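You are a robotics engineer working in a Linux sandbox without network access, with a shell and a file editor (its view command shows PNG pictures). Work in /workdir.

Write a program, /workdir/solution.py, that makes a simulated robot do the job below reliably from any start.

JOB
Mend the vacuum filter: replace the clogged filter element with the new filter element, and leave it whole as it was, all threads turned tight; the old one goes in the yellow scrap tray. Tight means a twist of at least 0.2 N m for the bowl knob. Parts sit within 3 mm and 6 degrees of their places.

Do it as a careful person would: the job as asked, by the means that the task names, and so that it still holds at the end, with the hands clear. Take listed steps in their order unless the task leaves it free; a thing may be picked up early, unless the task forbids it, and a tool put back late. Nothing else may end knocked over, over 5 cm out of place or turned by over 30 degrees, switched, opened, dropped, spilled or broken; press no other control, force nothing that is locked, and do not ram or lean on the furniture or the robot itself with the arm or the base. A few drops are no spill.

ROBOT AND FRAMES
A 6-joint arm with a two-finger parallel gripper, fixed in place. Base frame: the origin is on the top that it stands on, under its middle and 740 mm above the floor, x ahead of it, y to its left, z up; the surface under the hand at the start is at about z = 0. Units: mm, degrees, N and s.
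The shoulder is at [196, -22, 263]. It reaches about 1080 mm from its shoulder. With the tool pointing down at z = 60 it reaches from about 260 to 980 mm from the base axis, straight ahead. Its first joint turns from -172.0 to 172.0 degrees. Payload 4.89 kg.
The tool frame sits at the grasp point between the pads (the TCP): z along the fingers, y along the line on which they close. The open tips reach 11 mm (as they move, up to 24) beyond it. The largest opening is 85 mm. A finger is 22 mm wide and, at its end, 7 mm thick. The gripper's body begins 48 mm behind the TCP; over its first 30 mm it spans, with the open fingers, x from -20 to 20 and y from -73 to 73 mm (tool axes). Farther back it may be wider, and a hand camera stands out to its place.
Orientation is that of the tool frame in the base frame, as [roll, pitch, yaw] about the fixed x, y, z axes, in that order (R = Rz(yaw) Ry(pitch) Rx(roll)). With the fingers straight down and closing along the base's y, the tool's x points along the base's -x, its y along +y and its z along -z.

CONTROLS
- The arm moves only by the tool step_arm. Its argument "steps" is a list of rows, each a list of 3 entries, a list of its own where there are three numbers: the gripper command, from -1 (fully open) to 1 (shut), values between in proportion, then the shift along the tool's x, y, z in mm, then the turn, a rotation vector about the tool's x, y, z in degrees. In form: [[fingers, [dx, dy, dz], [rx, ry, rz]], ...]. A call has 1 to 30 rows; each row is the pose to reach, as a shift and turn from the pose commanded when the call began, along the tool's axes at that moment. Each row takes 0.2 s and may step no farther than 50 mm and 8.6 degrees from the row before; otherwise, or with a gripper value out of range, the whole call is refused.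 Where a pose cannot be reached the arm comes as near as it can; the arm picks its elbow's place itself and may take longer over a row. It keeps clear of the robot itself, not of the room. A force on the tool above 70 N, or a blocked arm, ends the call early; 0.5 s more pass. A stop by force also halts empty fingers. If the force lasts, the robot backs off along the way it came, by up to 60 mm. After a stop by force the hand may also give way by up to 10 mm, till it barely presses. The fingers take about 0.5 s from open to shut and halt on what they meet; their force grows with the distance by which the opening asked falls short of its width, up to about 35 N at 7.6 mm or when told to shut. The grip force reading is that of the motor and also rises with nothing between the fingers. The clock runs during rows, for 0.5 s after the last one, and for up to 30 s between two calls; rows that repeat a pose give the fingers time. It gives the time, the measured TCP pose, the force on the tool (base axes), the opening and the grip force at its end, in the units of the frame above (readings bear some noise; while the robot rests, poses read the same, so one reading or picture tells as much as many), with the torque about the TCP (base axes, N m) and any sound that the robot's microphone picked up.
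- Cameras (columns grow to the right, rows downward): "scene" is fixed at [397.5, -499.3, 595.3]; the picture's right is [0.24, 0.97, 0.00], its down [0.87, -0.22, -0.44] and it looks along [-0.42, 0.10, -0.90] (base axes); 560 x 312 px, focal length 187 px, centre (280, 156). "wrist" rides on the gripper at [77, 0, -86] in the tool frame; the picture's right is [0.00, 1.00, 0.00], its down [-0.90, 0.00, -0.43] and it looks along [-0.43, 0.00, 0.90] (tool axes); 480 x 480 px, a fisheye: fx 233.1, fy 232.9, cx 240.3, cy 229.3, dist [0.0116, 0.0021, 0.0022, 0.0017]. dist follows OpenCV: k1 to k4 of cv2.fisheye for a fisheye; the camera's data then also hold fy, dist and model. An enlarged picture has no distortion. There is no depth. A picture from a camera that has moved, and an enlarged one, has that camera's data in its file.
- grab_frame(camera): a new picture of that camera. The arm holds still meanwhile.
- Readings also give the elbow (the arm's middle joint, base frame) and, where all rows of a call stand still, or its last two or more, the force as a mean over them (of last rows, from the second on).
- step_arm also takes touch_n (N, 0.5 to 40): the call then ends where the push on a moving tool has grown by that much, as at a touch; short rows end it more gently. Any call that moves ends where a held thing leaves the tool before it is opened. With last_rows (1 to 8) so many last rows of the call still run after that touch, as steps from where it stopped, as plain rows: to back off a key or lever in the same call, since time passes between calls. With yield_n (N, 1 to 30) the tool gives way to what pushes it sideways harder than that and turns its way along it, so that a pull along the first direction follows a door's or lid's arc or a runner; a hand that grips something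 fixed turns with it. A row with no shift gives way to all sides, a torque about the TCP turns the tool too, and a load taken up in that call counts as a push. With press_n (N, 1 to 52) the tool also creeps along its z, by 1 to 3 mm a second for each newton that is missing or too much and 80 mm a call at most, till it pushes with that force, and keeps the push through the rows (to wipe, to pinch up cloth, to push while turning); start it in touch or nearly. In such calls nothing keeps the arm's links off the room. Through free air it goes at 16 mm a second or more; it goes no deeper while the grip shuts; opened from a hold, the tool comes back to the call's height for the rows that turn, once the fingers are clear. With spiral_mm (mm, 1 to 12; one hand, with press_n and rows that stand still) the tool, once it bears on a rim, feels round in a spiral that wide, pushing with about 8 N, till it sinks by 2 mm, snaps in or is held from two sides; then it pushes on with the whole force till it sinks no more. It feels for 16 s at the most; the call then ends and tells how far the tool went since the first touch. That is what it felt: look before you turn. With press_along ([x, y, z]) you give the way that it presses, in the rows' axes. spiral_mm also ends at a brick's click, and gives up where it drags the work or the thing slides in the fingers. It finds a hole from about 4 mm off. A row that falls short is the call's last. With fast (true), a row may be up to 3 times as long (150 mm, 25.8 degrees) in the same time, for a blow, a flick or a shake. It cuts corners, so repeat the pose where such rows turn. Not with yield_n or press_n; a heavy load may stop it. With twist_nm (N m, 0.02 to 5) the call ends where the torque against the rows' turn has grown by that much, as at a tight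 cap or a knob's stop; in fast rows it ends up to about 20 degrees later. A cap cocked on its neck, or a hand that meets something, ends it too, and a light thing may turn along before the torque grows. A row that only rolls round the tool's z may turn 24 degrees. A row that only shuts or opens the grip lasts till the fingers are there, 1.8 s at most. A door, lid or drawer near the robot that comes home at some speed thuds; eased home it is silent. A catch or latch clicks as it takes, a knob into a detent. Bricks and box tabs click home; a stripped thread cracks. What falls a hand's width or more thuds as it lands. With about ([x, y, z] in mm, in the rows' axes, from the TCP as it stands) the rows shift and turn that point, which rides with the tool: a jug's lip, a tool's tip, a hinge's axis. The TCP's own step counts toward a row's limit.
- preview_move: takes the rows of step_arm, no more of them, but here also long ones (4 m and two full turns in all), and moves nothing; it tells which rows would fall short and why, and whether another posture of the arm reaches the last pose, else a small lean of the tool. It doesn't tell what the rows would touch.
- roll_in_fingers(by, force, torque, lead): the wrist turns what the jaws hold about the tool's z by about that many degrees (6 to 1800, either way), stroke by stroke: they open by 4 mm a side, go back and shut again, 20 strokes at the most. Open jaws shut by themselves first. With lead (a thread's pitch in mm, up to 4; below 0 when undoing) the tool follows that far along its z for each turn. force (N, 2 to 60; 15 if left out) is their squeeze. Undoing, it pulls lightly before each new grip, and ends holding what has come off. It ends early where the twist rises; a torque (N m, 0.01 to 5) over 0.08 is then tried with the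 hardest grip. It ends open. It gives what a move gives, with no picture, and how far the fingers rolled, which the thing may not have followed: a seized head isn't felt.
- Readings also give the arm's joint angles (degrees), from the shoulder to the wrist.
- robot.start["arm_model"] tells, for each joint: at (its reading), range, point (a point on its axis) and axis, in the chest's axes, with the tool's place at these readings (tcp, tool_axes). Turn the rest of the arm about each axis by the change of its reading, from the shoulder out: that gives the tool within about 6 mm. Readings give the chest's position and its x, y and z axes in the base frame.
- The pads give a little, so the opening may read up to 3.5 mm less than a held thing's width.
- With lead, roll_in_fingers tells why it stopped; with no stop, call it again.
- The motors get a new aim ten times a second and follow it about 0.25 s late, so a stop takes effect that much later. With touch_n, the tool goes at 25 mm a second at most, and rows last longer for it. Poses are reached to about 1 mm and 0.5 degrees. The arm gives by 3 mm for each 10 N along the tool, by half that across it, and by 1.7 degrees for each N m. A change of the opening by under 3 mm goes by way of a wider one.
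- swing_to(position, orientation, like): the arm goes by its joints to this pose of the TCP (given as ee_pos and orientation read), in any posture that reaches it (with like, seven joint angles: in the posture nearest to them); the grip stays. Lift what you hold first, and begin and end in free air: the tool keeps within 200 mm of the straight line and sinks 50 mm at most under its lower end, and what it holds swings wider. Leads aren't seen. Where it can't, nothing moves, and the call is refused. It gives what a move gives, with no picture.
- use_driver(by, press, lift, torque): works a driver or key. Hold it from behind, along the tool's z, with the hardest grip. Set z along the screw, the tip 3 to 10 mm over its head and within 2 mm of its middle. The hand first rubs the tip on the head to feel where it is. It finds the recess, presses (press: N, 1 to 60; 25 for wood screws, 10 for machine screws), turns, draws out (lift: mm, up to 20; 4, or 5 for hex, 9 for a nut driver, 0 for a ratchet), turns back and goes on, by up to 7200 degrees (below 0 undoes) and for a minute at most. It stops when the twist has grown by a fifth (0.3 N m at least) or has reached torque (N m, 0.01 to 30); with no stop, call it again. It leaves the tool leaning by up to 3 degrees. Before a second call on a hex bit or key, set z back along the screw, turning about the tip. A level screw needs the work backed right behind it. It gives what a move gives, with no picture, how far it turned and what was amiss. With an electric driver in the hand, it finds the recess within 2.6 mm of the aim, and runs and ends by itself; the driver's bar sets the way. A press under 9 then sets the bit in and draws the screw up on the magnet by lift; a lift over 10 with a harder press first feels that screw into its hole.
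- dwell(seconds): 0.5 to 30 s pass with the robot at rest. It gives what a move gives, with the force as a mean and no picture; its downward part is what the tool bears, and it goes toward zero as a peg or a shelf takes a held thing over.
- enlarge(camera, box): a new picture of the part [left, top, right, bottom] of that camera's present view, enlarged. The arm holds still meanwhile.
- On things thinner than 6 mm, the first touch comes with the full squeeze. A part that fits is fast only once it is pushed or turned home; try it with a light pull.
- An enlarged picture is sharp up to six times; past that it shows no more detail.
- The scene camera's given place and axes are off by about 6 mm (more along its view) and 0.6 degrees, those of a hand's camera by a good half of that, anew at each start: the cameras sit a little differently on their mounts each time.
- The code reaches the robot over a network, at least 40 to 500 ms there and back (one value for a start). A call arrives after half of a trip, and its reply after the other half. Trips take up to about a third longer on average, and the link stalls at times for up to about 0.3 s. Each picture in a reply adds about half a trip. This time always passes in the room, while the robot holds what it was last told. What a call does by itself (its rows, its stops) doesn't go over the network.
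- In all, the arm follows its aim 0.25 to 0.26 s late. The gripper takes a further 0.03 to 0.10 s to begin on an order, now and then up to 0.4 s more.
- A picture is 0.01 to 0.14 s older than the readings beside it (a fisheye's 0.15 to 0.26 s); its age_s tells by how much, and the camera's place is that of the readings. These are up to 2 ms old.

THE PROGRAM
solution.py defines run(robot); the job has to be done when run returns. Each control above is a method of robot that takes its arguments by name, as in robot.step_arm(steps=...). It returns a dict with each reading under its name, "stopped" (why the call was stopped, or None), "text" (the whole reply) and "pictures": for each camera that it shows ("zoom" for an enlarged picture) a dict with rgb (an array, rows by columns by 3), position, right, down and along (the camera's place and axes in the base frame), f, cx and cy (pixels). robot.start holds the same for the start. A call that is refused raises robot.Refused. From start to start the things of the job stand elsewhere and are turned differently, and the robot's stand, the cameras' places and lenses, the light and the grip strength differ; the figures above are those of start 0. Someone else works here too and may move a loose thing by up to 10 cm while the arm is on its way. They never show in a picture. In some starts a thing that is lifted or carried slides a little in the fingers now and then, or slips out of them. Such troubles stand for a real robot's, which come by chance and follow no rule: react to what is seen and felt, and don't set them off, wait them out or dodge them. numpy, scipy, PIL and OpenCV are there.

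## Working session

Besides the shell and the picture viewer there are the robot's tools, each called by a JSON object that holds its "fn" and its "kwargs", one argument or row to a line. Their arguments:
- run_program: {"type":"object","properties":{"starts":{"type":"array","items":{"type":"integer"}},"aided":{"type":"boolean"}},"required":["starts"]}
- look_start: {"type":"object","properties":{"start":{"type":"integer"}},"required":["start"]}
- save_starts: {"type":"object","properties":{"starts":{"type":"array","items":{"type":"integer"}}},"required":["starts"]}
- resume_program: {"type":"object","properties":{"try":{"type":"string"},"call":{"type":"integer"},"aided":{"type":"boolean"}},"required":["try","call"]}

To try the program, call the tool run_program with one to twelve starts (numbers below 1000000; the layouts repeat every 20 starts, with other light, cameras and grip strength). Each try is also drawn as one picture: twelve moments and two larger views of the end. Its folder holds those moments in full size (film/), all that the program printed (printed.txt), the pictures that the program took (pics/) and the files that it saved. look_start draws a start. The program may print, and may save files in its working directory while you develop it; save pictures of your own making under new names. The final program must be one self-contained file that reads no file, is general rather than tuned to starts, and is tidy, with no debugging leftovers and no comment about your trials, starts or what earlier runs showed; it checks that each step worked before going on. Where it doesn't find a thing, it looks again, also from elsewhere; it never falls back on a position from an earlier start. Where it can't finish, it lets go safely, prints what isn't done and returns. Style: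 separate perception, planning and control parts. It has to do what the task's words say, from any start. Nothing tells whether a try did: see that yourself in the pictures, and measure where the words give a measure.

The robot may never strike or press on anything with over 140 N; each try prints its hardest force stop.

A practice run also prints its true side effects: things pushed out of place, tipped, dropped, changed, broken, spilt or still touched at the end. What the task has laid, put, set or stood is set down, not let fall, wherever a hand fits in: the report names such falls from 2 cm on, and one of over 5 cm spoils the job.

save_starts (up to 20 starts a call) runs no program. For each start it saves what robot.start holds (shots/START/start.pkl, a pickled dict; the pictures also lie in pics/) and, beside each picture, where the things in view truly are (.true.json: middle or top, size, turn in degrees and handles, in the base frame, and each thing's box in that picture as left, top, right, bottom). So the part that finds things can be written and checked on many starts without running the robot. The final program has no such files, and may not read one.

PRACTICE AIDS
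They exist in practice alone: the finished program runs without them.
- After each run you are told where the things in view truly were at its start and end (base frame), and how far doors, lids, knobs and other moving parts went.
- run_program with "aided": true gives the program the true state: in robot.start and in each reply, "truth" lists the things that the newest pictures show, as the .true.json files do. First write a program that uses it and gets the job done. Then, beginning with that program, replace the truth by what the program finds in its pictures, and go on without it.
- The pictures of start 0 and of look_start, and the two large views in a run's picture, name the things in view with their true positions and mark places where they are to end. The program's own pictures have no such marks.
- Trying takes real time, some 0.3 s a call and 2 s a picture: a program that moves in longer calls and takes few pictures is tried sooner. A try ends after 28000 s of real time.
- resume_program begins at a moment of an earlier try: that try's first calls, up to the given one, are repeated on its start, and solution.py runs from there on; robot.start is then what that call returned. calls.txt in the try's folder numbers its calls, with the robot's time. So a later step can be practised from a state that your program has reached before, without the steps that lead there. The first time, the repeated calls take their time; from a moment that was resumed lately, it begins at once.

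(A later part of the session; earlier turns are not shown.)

```bash
cd /workdir; for d in $(ls -d runs/*/ | tail -1); do echo $d; cut -c1-400 $d/printed.txt | sed 's/the force on the tool changed by as much as was asked; the commanded pose now lies on the row.s line, as far along as the tool got/TOUCH/g'; done
```

```text
runs/010_start0/
===== new
  move [ 359.         -425.           63.13673641] {} -> 326.9 [358.7, -422.7, 63.2] [179.8, 0.2, 179.9] [-0.4, 0.7, 0.0] [-0.02, 0.02, 0.01] 64.4 0.1 None stops so far: 2, the hardest at 86 N
  move [ 359.  -425.   223.4] {} -> 330.4 [360.7, -424.2, 222.0] [179.8, 0.2, 179.9] [-0.5, 0.1, -0.4] [0.01, -0.02, 0.0] 39.5 34.9 None stops so far: 2, the hardest at 86 N
   truth {'new filter element': ([361.0, -424.0, 187.0], -80.0, 0)}
  move [ 234.  -452.4  223.4] {} -> 332.6 [233.4, -453.4, 222.1] [179.8, 0.2, 179.9] [-0.6, 0.4, -1.2] [-0.02, 0.02, -0.02] 39.5 35.1 None stops so far: 2, the hardest at 86 N
   truth {'new filter element': ([234.0, -453.0, 187.0], -80.0, 0)}
  move [ 234.  -452.4  211.4] {} -> 334.1 [233.9, -452.3, 210.5] [179.8, 0.2, 179.9] [0.3, -0.6, 0.5] [0.01, -0.03, -0.06] 39.5 34.5 None stops so far: 2, the hardest at 86 N
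  move [ 234.  -452.4  197.4] {'touch_n': 4} -> 335.9 [233.5, -451.6, 196.3] [179.8, 0.2, 179.8] [0.0, -0.3, -0.1] [0.01, -0.01, 0.0] 39.5 34.5 None stops so far: 2, the hardest at 86 N
   off 0 depth 11.1 lateral [-0.5  0.8]
  move [ 234.  -452.4   99.4] {'touch_n': 6} -> 338.4 [233.6, -452.3, 162.8] [179.9, 0.2, 179.9] [0.3, 0.2, 1.1] [-0.02, 0.01, 0.04] 39.5 34.3 stopped in row 9: TOUCH stops so far: 2, the hardest at 86 N | stopped in row 9: the force on the tool changed by as much as was ask
   seat err 59.4
   truth {'filter head': ([234.0, -453.0, 72.0], -100.0, 0), 'new filter element': ([234.0, -452.0, 128.0], -79.0, 0)}
===== baffle
  move [ 109.        -369.          30.3734493] {} -> 347.6 [108.8, -367.6, 29.9] [179.8, 0.2, 179.9] [0.0, 0.4, 0.1] [0.02, 0.0, -0.01] 42.5 0.0 None stops so far: 2, the hardest at 86 N
  move [ 109.  -369.   189.7] {} -> 350.6 [109.9, -367.2, 188.7] [-179.9, 0.2, 179.9] [0.4, 0.7, 0.1] [-0.01, 0.01, -0.01] 0.0 28.5 None stops so far: 2, the hardest at 86 N
   truth {'baffle plate': ([234.0, -452.0, 104.0], -103.0, 0)}
  move [ 234.  -452.4  189.7] {} -> 352.8 [233.1, -451.6, 189.6] [179.7, -0.1, 179.9] [0.0, 0.2, -0.3] [0.0, 0.01, 0.01] 0.0 28.4 None stops so far: 2, the hardest at 86 N
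   truth {'baffle plate': ([234.0, -452.0, 104.0], -103.0, 0)}
  move [ 234.  -449.4  177.7] {} -> 354.3 [233.2, -448.1, 179.4] [-179.9, 0.1, 179.9] [0.5, -0.1, 6.4] [-0.01, 0.04, -0.01] 0.0 25.0 None stops so far: 2, the hardest at 86 N
  move [ 234.  -449.4  163.7] {'touch_n': 4} -> 355.5 [233.3, -448.3, 179.6] [179.9, 0.1, 179.9] [0.0, 0.4, 1.8] [-0.04, 0.01, -0.01] 0.0 24.9 stopped in row 2: TOUCH stops so far: 2, the hardest at 86 N | stopped in row 2: the force on the tool changed by as much as was ask
   off 3 depth -5.9 lateral [-0.7  4.1]
  move [ 234.  -449.4  179.6] {'press_n': 8, 'spiral_mm': 5} -> 373.0 [229.8, -447.0, 180.7] [-179.9, -0.1, 179.9] [0.2, -2.7, 7.6] [-0.09, 0.09, -0.02] 0.0 28.0 None the tool went since the first touch: [-3.3, 1.7, 0.9] | stops so far: 2, the hardest at 86 N
   spiral depth -7.0 lateral [-4.2  5.4]
   truth {'filter head': ([234.0, -453.0, 72.0], -100.0, 0), 'baffle plate': ([234.0, -452.0, 104.0], -103.0, 3)}
  move [ 234.  -450.4  177.7] {} -> 375.4 [232.1, -450.1, 179.8] [-179.9, -0.4, 179.8] [-3.4, -1.1, 15.3] [-0.06, 0.2, 0.01] 0.0 25.5 None stops so far: 2, the hardest at 86 N
  move [ 234.  -450.4  163.7] {'touch_n': 4} -> 376.7 [233.2, -449.3, 180.0] [179.8, 0.0, 179.8] [-0.9, 0.9, 1.7] [0.0, 0.01, 0.02] 0.0 27.9 stopped in row 2: TOUCH stops so far: 2, the hardest at 86 N | stopped in row 2: the force on the tool changed by as much as was asked
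   off 2 depth -6.3 lateral [-0.8  3.1]
  move [ 234.  -451.4  177.7] {} -> 378.7 [233.6, -449.3, 179.8] [179.9, 0.0, 179.8] [-0.5, 1.0, 5.3] [0.01, 0.01, -0.03] 0.0 25.1 None stops so far: 2, the hardest at 86 N
  move [ 234.  -451.4  163.7] {'touch_n': 4} -> 380.0 [233.6, -449.2, 179.8] [179.8, 0.0, 179.8] [0.2, 0.5, 0.6] [0.02, -0.02, -0.04] 0.0 28.2 stopped in row 2: TOUCH stops so far: 2, the hardest at 86 N | stopped in row 2: the force on the tool changed by as much as was ask
   off 1 depth -6.1 lateral [-0.4  3.2]
  move [ 234.  -452.4  121.7] {'touch_n': 6} -> 381.2 [233.6, -449.5, 179.8] [179.8, 0.0, 179.8] [0.6, -0.6, 1.7] [-0.02, -0.01, 0.01] 0.0 27.8 stopped in row 2: TOUCH stops so far: 2, the hardest at 86 N | stopped in row 2: the force on the tool changed by as much as was as
   seat err 54.1
   truth {'filter head': ([234.0, -453.0, 72.0], -100.0, 0), 'baffle plate': ([234.0, -453.0, 104.0], -103.0, 0)}
===== bowl
  move [ 111.         -462.           67.30673793] {} -> 390.1 [111.9, -460.5, 65.9] [179.7, 0.0, 179.8] [-0.5, -0.5, 0.1] [0.02, 0.01, 0.02] 81.1 0.1 None stops so far: 2, the hardest at 86 N
  move [ 111. -462.  226.] {} -> 393.1 [109.0, -458.4, 225.5] [179.9, 0.0, 179.8] [-1.0, 0.6, -0.1] [0.01, 0.01, 0.0] 0.1 27.3 None stops so far: 2, the hardest at 86 N
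   truth {'filter bowl': ([276.0, -668.0, 42.0], -101.0, 0), 'bowl knob': ([130.0, -560.0, 9.0], -105.0, 0)}
  move [ 234.  -452.4  226. ] {} -> 395.2 [232.5, -449.6, 225.2] [179.8, -0.2, 179.8] [0.6, 0.2, -0.4] [0.0, 0.02, -0.01] 0.1 27.0 None stops so far: 2, the hardest at 86 N
   truth {'filter bowl': ([276.0, -668.0, 42.0], -101.0, 0), 'bowl knob': ([130.0, -560.0, 9.0], -105.0, 0)}
  move [ 234.  -449.4  141. ] {} -> 397.6 [233.3, -448.3, 180.6] [179.6, -0.1, 179.9] [-0.5, 1.6, -1.8] [-0.1, -0.05, -0.02] 0.1 26.8 stopped in row 5: the force on the tool passed its limit at 98 N (the readings are from after the stop); the commanded pose is now the measured one stops so far: 3, the hardest at 98 N | stopped in row 5: the force on the tool passed its limit at 98 N (the readings 
  move [ 234.  -449.4  127. ] {'touch_n': 4} -> 398.8 [233.5, -450.8, 179.9] [-179.8, 0.0, 179.8] [-0.9, 1.3, 3.6] [0.04, -0.02, 0.0] 0.1 27.1 stopped in row 2: TOUCH stops so far: 3, the hardest at 98 N | stopped in row 2: the force on the tool changed by as much as was ask
   off 3 depth -42.9 lateral [-0.5  1.6]
  move [ 234.         -450.77860639  179.90055752] {'press_n': 8, 'spiral_mm': 5} -> 416.0 [235.3, -448.2, 179.6] [-179.8, -0.1, 179.8] [-1.7, 2.2, 8.4] [0.08, -0.03, 0.04] 0.1 27.3 None the tool went since the first touch: [1.8, 2.6, -0.2] | stops so far: 3, the hardest at 98 N
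   spiral depth -42.6 lateral [1.3 4.2]
   truth {'filter head': ([234.0, -453.0, 72.0], -100.0, 0), 'filter bowl': ([276.0, -668.0, 42.0], -101.0, 0), 'bowl knob': ([130.0, -560.0, 9.0], -105.0, 0)}
  move [ 234.  -450.4  141. ] {} -> 419.1 [235.7, -452.5, 179.7] [-179.4, 0.1, 179.8] [0.7, -0.6, 4.1] [0.08, -0.07, 0.01] 0.1 24.7 stopped in row 2: the force on the tool passed its limit at 101 N (the readings are from after the stop); the commanded pose is now the measured one stops so far: 5, the hardest at 101 N | stopped in row 2: the force on the tool passed its limit at 101 N (the readings
  move [ 234.  -450.4  127. ] {'touch_n': 4} -> 420.4 [235.7, -452.3, 179.9] [-179.1, 0.0, 179.8] [0.5, 1.3, 6.6] [0.09, 0.02, 0.0] 0.1 26.4 stopped in row 2: TOUCH stops so far: 5, the hardest at 101 N | stopped in row 2: the force on the tool changed by as much as was aske
   off 2 depth -42.9 lateral [1.7 0.1]
  move [ 234.  -451.4  141. ] {} -> 423.0 [236.7, -457.8, 179.6] [-178.0, 0.7, 179.9] [1.7, 0.8, 10.8] [0.01, -0.11, -0.02] 0.1 24.7 stopped in row 2: the force on the tool passed its limit at 79 N (the readings are from after the stop); the commanded pose is now the measured one stops so far: 7, the hardest at 104 N | stopped in row 2: the force on the tool passed its limit at 79 N (the readings 
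  move [ 234.  -451.4  127. ] {'touch_n': 4} -> 424.2 [237.2, -457.9, 179.6] [-178.0, 0.6, 179.9] [0.0, 0.6, 8.4] [0.01, 0.01, -0.04] 0.1 24.9 stopped in row 2: TOUCH stops so far: 7, the hardest at 104 N | stopped in row 2: the force on the tool changed by as much as was as
   off 1 depth -42.6 lateral [ 3.2 -5.5]
  move [ 234.  -452.4  102. ] {'touch_n': 6} -> 425.4 [237.1, -457.9, 179.6] [-178.0, 0.6, 179.9] [0.4, 0.5, 7.6] [0.03, 0.0, -0.02] 0.1 24.7 stopped in row 2: TOUCH stops so far: 7, the hardest at 104 N | stopped in row 2: the force on the tool changed by as much as was ask
   seat err 73.6
   truth {'filter head': ([234.0, -453.0, 72.0], -100.0, 0), 'filter bowl': ([276.0, -668.0, 42.0], -101.0, 0), 'bowl knob': ([130.0, -560.0, 9.0], -105.0, 0)}
===== ring
  move [ 131.         -641.           25.97730063] {} -> 437.2 [132.9, -655.8, 34.3] [-177.8, 0.5, 179.9] [-0.4, -0.2, -0.6] [0.0, 0.03, 0.03] 50.3 0.0 None stops so far: 7, the hardest at 104 N
  move [ 131.  -641.   195.9] {} -> 440.6 [134.0, -651.2, 202.2] [-177.7, 0.5, 179.9] [0.8, 0.5, -0.8] [0.0, 0.0, 0.03] 0.0 28.5 None stops so far: 7, the hardest at 104 N
   truth {'sealing ring': ([131.0, -646.0, 6.0], -108.0, 0)}
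  move [ 234.  -452.4  195.9] {} -> 443.1 [233.8, -461.5, 195.1] [-177.5, 0.4, 179.9] [0.0, -0.5, 0.3] [-0.02, 0.0, 0.01] 0.0 28.3 None stops so far: 7, the hardest at 104 N
   truth {'sealing ring': ([131.0, -646.0, 6.0], -108.0, 0)}
  move [ 234.  -449.9  183.9] {} -> 444.5 [235.1, -459.1, 182.8] [-177.7, 0.5, 179.9] [0.4, 0.7, 1.1] [-0.01, 0.0, 0.02] 0.0 27.7 None stops so far: 7, the hardest at 104 N
  move [ 234.  -449.9  169.9] {'touch_n': 4} -> 446.1 [235.9, -459.8, 180.1] [-177.7, 0.5, 179.9] [-0.8, -0.2, 0.7] [-0.03, 0.02, -0.02] 0.0 28.0 stopped in row 4: TOUCH stops so far: 7, the hardest at 104 N | stopped in row 4: the force on the tool changed by as much as was
   off 2.5 depth -0.2 lateral [ 1.9 -7.4]
  move [ 234.  -449.9  180.1] {'press_n': 8, 'spiral_mm': 5} -> 463.3 [234.9, -463.6, 180.2] [-177.7, 0.4, 179.9] [0.7, 1.5, 9.2] [0.07, 0.02, 0.06] 0.0 28.0 None the tool went since the first touch: [-0.5, -3.7, 0.0] | stops so far: 7, the hardest at 104 N
   spiral depth -0.3 lateral [  0.9 -11.2]
   truth {'filter head': ([234.0, -453.0, 72.0], -100.0, 0), 'sealing ring': ([131.0, -646.0, 6.0], -108.0, 0)}
  move [ 234.  -450.9  183.9] {} -> 465.7 [233.4, -450.7, 180.3] [-177.6, 0.5, 179.9] [-0.2, -0.8, 3.0] [0.01, -0.01, 0.03] 0.0 28.3 None stops so far: 7, the hardest at 104 N
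  move [ 234.  -450.9  169.9] {'touch_n': 4} -> 467.1 [233.6, -450.5, 180.0] [-177.8, 0.5, 179.9] [-0.3, 0.0, 0.2] [0.03, 0.0, -0.02] 0.0 28.0 stopped in row 2: TOUCH stops so far: 7, the hardest at 104 N | stopped in row 2: the force on the tool changed by as much as was as
   off 1.5 depth -0.1 lateral [-0.4  1.9]
  move [ 234.  -451.6  183.9] {} -> 469.1 [233.8, -450.2, 184.7] [-177.7, 0.5, 179.9] [0.0, -0.6, -0.2] [0.05, 0.0, -0.01] 0.0 27.7 None stops so far: 7, the hardest at 104 N
  move [ 234.  -451.6  169.9] {'touch_n': 4} -> 470.6 [233.7, -451.1, 180.0] [-177.8, 0.4, 179.9] [-0.9, -0.4, -0.1] [-0.04, 0.03, 0.01] 0.0 27.8 stopped in row 4: TOUCH stops so far: 7, the hardest at 104 N | stopped in row 4: the force on the tool changed by as much as was
   off 0.8 depth -0.1 lateral [-0.3  1.3]
  move [ 234.  -452.4  147.9] {'touch_n': 6} -> 471.9 [233.6, -451.3, 180.0] [-177.8, 0.5, 179.9] [-0.3, -0.4, 0.7] [0.03, 0.02, 0.03] 0.0 28.7 stopped in row 2: TOUCH stops so far: 7, the hardest at 104 N | stopped in row 2: the force on the tool changed by as much as was a
   seat err 28.1
   truth {'filter head': ([234.0, -453.0, 72.0], -100.0, 0), 'sealing ring': ([131.0, -646.0, 6.0], -108.0, 0)}
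===== knob
  move [ 129.         -560.           25.81468266] {} -> 480.9 [130.2, -565.6, 29.8] [-177.9, 0.6, 179.9] [-0.5, -0.1, 0.5] [-0.01, 0.02, 0.01] 58.1 0.1 None stops so far: 7, the hardest at 104 N
  move [ 129.  -560.   190.1] {} -> 484.2 [128.2, -558.6, 193.9] [-177.9, 0.6, 179.9] [0.0, -0.3, -0.8] [-0.01, -0.04, -0.01] 33.5 35.0 None stops so far: 7, the hardest at 104 N
   truth {'bowl knob': ([128.0, -560.0, 173.0], -105.0, 1)}
  move [ 234.  -452.4  190.1] {} -> 486.3 [232.9, -451.1, 188.8] [-177.8, 0.6, -180.0] [0.3, 0.6, -1.0] [-0.02, 0.0, -0.04] 33.5 35.0 None stops so far: 7, the hardest at 104 N
   truth {'bowl knob': ([232.0, -452.0, 168.0], -105.0, 1)}
  move [ 234.  -452.4  177.1] {} -> 487.8 [234.3, -452.6, 179.5] [-178.1, 0.6, 179.9] [1.5, 2.1, 9.8] [0.2, 0.01, -0.03] 32.7 35.0 None stops so far: 7, the hardest at 104 N
  move [ 234.  -452.4  155.1] {'touch_n': 4} -> 489.1 [234.3, -452.6, 179.7] [-178.3, 0.6, 179.9] [-0.3, -0.6, 2.2] [0.09, 0.0, 0.0] 32.7 35.2 stopped in row 3: TOUCH stops so far: 7, the hardest at 104 N | stopped in row 3: the force on the tool changed by as much as was as
   truth {'bowl knob': ([234.0, -453.0, 160.0], -105.0, 3)}
```

```bash
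cd /workdir; mkdir -p src; cat > src/a_head.py <<'EOF'
"""Replace the clogged element of the vacuum filter.

The filter is a stack on a threaded rod: element, baffle, bowl, sealing ring, knob.
The stack is taken off and parked on the bench, the old element is set in the scrap
tray, and the stack is rebuilt on the new element and tightened.

Lengths are in mm and angles in degrees, in the base frame unless stated otherwise.
"""
import re
from dataclasses import dataclass, field

import cv2
import numpy as np
from scipy import ndimage, optimize
from scipy.spatial.transform import Rotation

EOF
cat > src/b_geom.py <<'EOF'

# ======================================================================================
# Geometry
# ======================================================================================

UP = np.array([0.0, 0.0, 1.0])


def heading(angle):
    """Horizontal unit vector at the given angle."""
    return np.array([np.cos(np.radians(angle)), np.sin(np.radians(angle))])


def bearing(vector):
    return float(np.degrees(np.arctan2(vector[1], vector[0])))


def wrap(angle):
    return (angle + 180.0) % 360.0 - 180.0


def at(xy, z):
    return np.array([xy[0], xy[1], z], float)


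def distance(a, b):
    """Horizontal distance between two points."""
    return float(np.hypot(a[0] - b[0], a[1] - b[1]))


def turn(rotvec):
    return Rotation.from_rotvec(rotvec, degrees=True).as_matrix()


def rotvec_of(matrix):
    return Rotation.from_matrix(matrix).as_rotvec(degrees=True)


def tool_down(yaw, lean=0.0):
    """Tool axes: fingers down, camera side towards yaw, wrist leaning to that side."""
    c, s = heading(yaw)
    return np.array([[c, s, 0.0], [s, -c, 0.0], [0.0, 0.0, -1.0]]) @ turn([0.0, -lean, 0.0])


def yaw_and_lean(axes):
    yaw = bearing(axes[:, 1]) + 90.0
    return yaw, float(np.degrees(np.arctan2(-axes[:2, 2] @ heading(yaw), -axes[2, 2])))


def tip_reach(gap):
    """How far the fingertips reach beyond the TCP; they swing forward on a linkage."""
    return 11.0 + 0.92 * (np.sqrt(57.15 ** 2 - (gap / 2.0 - 4.9) ** 2) - 43.04)

EOF
cat > src/e_arm.py <<'EOF'

# ======================================================================================
# Control: the arm
# ======================================================================================

class Trouble(Exception):
    """A step did not work out."""


class Dropped(Trouble):
    """The fingers no longer hold the part."""


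class Kinematics:
    """Joint geometry, from the arm model that the robot reports."""

    def __init__(self, start):
        self.model = start["arm_model"]
        self.chest = np.array(start["chest position"], float)
        points = np.array(self.model["point"], float)
        self.pivot = points[0, :2] + self.chest[:2]
        self.side = abs((points[6] - points[0]) @ np.array(self.model["axis"][1], float))

    def forward(self, joints):
        position = np.array(self.model["tcp"], float)
        axes = np.array(self.model["tool_axes"], float).T
        for i in reversed(range(len(joints))):
            step = turn(np.array(self.model["axis"][i]) * (joints[i] - self.model["at"][i]))
            position = step @ (position - self.model["point"][i]) + self.model["point"][i]
            axes = step @ axes
        return position + self.chest, turn(rotvec_of(axes))

    def polar(self, xy):
        """First joint's angle and forward reach that put an upright tool over xy."""
        dx, dy = xy[0] - self.pivot[0], xy[1] - self.pivot[1]
        reach = np.sqrt(np.maximum(dx ** 2 + dy ** 2 - self.side ** 2, 1.0))
        return np.degrees(np.arctan2(dy, dx) - np.arctan2(self.side, reach)), reach

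    def cartesian(self, swivel, reach):
        return self.pivot + reach * heading(swivel) + self.side * heading(swivel + 90.0)

    def roll(self, xy, yaw):
        """Last joint's angle for a tool over xy with its camera towards yaw."""
        return float(wrap(self.polar(xy)[0] + 180.0 - yaw))

    def yaw(self, xy, roll=0.0):
        return float(self.polar(xy)[0] + 180.0 - roll)


class Arm:
    """Moves in base coordinates, on top of the robot's tool-relative rows."""

    MAX_ROWS = 30
    MAX_GAP = 85.0

    def __init__(self, robot):
        self.robot = robot
        self.kin = Kinematics(robot.start)
        self.state = robot.start
        self.aim, self.aim_axes = self.position, self.axes
        self.fingers = -1.0
        self.holding = False

    @property
    def position(self):
        return np.array(self.state["ee_pos"], float)

    @property
    def axes(self):
        return Rotation.from_euler("xyz", self.state["orientation"], degrees=True).as_matrix()

    @property
    def gap(self):
        return float(self.state["finger_gap"])

    @property
    def joints(self):
        return np.array(self.state["joint angles"], float)

    @property
    def force(self):
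        return np.array(self.state.get("mean force", self.state["force"]), float)

    @property
    def stopped(self):
        """True if the last call ended before its last row was done."""
        return bool(self.state["stopped"]) or "stopped in row" in self.state["text"]

    def call(self, name, **arguments):
        self.state = getattr(self.robot, name)(**arguments)
        return self.state

    def adopt_measured_pose(self):
        self.aim, self.aim_axes = self.position, self.axes

    def rows(self, poses):
        return [[self.fingers, (self.aim_axes.T @ (position - self.aim)).tolist(),
                 rotvec_of(self.aim_axes.T @ axes).tolist()] for position, axes in poses]

    def follow(self, poses, **options):
        """Run through the poses. True if the last one was reached without a stop."""
        for first in range(0, len(poses), self.MAX_ROWS):
            chunk = poses[first:first + self.MAX_ROWS]
            origin = self.aim
            self.call("step_arm", steps=self.rows(chunk), **options)
            self.aim, self.aim_axes = chunk[-1]
            if self.stopped:
                self._resume_from(origin)
                return False
            if np.linalg.norm(self.force) < 2.5:
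                if np.linalg.norm(self.position - self.aim) > 8.0:
                    self.adopt_measured_pose()
                    return False
                self._blend_in_reading()
        return True

    def _resume_from(self, origin):
        """Work out where the commanded pose was left by a stop."""
        if "on the row's line" not in self.state["text"]:
            self.adopt_measured_pose()
            return
        line = self.aim - origin
        share = (self.position - origin) @ line / max(line @ line, 1e-9)
        self.aim = origin + share * line
        if (np.linalg.norm(self.aim - self.position) > 4.0
                or np.linalg.norm(rotvec_of(self.aim_axes.T @ self.axes)) > 1.5):
            self.adopt_measured_pose()

    def _blend_in_reading(self):
        """The commanded pose is not reported; keep its estimate tied to the readings."""
        self.aim = self.aim + 0.35 * (self.position - self.aim)
        self.aim_axes = self.aim_axes @ turn(0.35 * rotvec_of(self.aim_axes.T @ self.axes))

    def line_poses(self, position, axes=None, step=30.0):
        axes = self.aim_axes if axes is None else axes
        shift, spin = position - self.aim, rotvec_of(self.aim_axes.T @ axes)
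        count = int(max(1, np.ceil(np.linalg.norm(shift) / step), np.ceil(np.linalg.norm(spin) / 8.0)))
        return [(self.aim + shift * i / count, self.aim_axes @ turn(spin * i / count))
                for i in range(1, count + 1)]

    def line(self, position, axes=None, step=30.0, **options):
        return self.follow(self.line_poses(position, axes, step), **options)

    def arc_poses(self, position, yaw, lean=0.0, step=40.0):
        """A path round the base that keeps the last joint away from its stops."""
        old_yaw, old_lean = yaw_and_lean(self.aim_axes)
        ends = np.array([[*self.kin.polar(p), p[2], self.kin.roll(p, y), tilt]
                         for p, y, tilt in ((self.aim, old_yaw, old_lean), (position, yaw, lean))])
        change = np.abs(ends[1] - ends[0])
        length = np.linalg.norm([np.radians(change[0]) * (ends[:, 1].max() + 50.0), change[1], change[2]])
        spin = abs((ends[1] - ends[0]) @ [1, 0, 0, -1, 0])
        count = int(max(1, np.ceil(length / step), np.ceil(np.hypot(spin, change[4]) / 7.5)))
        poses = []
        for swivel, reach, z, roll, tilt in np.linspace(ends[0], ends[1], count + 1)[1:]:
            poses.append((at(self.kin.cartesian(swivel, reach), z), tool_down(swivel + 180.0 - roll, tilt)))
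        poses[-1] = (np.array(position, float), tool_down(yaw, lean))
        return poses

    def arc(self, position, yaw, lean=0.0, step=40.0):
        return self.follow(self.arc_poses(position, yaw, lean, step))

    def can_reach(self, poses):
        """Ask the robot whether it could run through the poses from where it is."""
        picks = np.unique(np.linspace(0, len(poses) - 1, self.MAX_ROWS).round().astype(int))
        try:
            reply = self.robot.preview_move(steps=self.rows([poses[i] for i in picks]))
        except self.robot.Refused:
            return False
        return "fall short" not in reply["text"]

    def set_gap(self, gap):
        """Choose the opening that the next rows will ask for."""
        self.fingers = float(np.clip(1.0 - 2.0 * gap / self.MAX_GAP, -1.0, 1.0))

    def grip(self, gap):
        self.set_gap(gap)
        self.call("step_arm", steps=[[self.fingers, [0.0, 0.0, 0.0], [0.0, 0.0, 0.0]]])

    def unfold(self):
        """From a backward-folded posture, swing clear of the mast and over the top."""
        if self.joints[1] > -60.0:
            return
        swivel, shoulder, _, elbow = self.joints[:4]
        clear = min(swivel, 20.0)
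        route = [((swivel + clear) / 2.0, shoulder + 4.0, elbow), (clear, -80.0, 82.0),
                 (clear, -48.0, 82.0), (clear - 10.0, -20.0, 100.0), (clear - 45.0, -12.0, 105.0)]
        for swivel, shoulder, elbow in route:
            joints = [swivel, shoulder, 0.0, elbow, shoulder + elbow, 90.0, max(swivel, 0.0)]
            position, axes = self.kin.forward(joints)
            angles = Rotation.from_matrix(axes).as_euler("xyz", degrees=True)
            try:
                self.call("swing_to", position=position.tolist(), orientation=angles.tolist(),
                          like=[float(j) for j in joints])
            except self.robot.Refused:
                continue
        self.adopt_measured_pose()
        if self.joints[1] < -60.0:
            raise Trouble("the arm could not be unfolded")

EOF
cat > my/dev.py <<'EOF'

import pickle as _pk
class Spy:
    """development only: logs calls, keeps labelled pictures"""
    def __init__(s, robot, verbose=True):
        s._r=robot; s.start=robot.start; s.Refused=robot.Refused; s.n=0; s.T={}; s.last=robot.start; s.tag=''; s.verbose=verbose
        s._truth(robot.start)
    def _truth(s,o):
        s.now={t['name']:t for t in (o.get('truth') or [])}
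        s.T.update(s.now)
    def __getattr__(s,name):
        def f(**k):
            o=getattr(s._r,name)(**k); s.n+=1
            s._truth(o)
            if 'ee_pos' in o:
                s.last=o
                skip=('time','ee_pos','orientation','force','ft_torque','finger_gap','grip_force','joint','chest','elbow','mean force')
                ex=' | '.join(l for l in o['text'].split('\n') if not l.startswith(skip))
                ex=ex.replace("the force on the tool changed by as much as was asked; the commanded pose now lies on the row's line, as far along as the tool got",'TOUCH')
                kk={a:b for a,b in k.items() if a not in('steps','position','orientation','like')}
                if s.verbose: print(f"  #{s.n} {o['time']} {name if name!='step_arm' else len(k['steps'])} {kk or ''} p{o['ee_pos']} o{o['orientation']} F{o.get('mean force',o['force'])} Tz{o['ft_torque'][2]} gap{o['finger_gap']} j7 {o['joint angles'][6]} {ex}")
            for c,p in o.get('pictures',{}).items():
                _pk.dump(dict(pic=p,cam=c,truth=dict(s.T),now=list(s.now),tag=s.tag,pos=s.last['ee_pos'],ori=s.last['orientation'],gap=s.last['finger_gap']),open(f'd{s.n:03d}_{s.tag}.pkl','wb'))
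            return o
        return f
EOF
cat > my/collect.py <<'EOF'
import sys
def _proj(pic,P):
    P=np.atleast_2d(np.array(P,float))-pic['position']
    x,y,z=P@pic['right'],P@pic['down'],P@pic['along']
    r=np.hypot(x,y)+1e-9; t=np.arctan2(r,z); k=pic['dist']
    td=t*(1+k[0]*t**2+k[1]*t**4+k[2]*t**6+k[3]*t**8)
    return np.stack([pic['cx']+pic['f']*td*x/r,pic['cy']+pic['fy']*td*y/r],1)[0]
def run(robot):
    r=Spy(robot); a=Arm(r); w0=robot.start['pictures']['wrist']; R0=a.axes; p0=a.position
    def zoom(P,rad,tag):
        w=dict(w0); Q=a.axes@R0.T
        w['position']=a.position+Q@(w0['position']-p0)
        for k in('right','down','along'): w[k]=Q@w0[k]
        u,v=_proj(w,P); h=max(40,233*np.arctan(rad/np.linalg.norm(np.array(P)-w['position'])))
        r.tag=tag; r.enlarge(camera='wrist',box=[int(u-h),int(v-h),int(u+h),int(v+h)])
    a.unfold()
    tray=np.array(r.T['yellow scrap tray']['top'][:2]); sw,re_=a.kin.polar(tray)
    sw=max(sw,-100)
    for i,(ds,rr,roll) in enumerate([(0,480,0),(18,420,0)]):
        xy=a.kin.cartesian(sw+ds,rr); a.arc(at(xy,400),a.kin.yaw(xy,roll)); r.tag=f'survey{i}'; r.grab_frame(camera='wrist')
    f=np.array(r.T['filter head']['centre'][:2])
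    for i,roll in enumerate((70,-70)):
        a.arc(at(f,400),a.kin.yaw(f,roll)); r.tag=f'survey{i+2}'; r.grab_frame(camera='wrist')
    for i,(roll,z) in enumerate([(-130,260),(-130,185),(-10,185),(110,185),(110,260)]):
        a.arc(at(f,z),a.kin.yaw(f,roll)); zoom(at(f,146),30,f'cal{i}')
    e=np.array(r.T['new filter element']['centre'][:2])
    for roll in (0,-60,60,-110,110):
        yaw=a.kin.yaw(e,roll); xy=e-50*heading(yaw)
        P=a.arc_poses(at(xy,220),yaw)
        if a.can_reach(P):
            a.follow(P); zoom(at(e,56),60,'elem'); break
    else: print('no view of element')
EOF
cat src/a_head.py src/b_geom.py src/e_arm.py my/dev.py my/collect.py > solution.py
```

```text
(no output)
```

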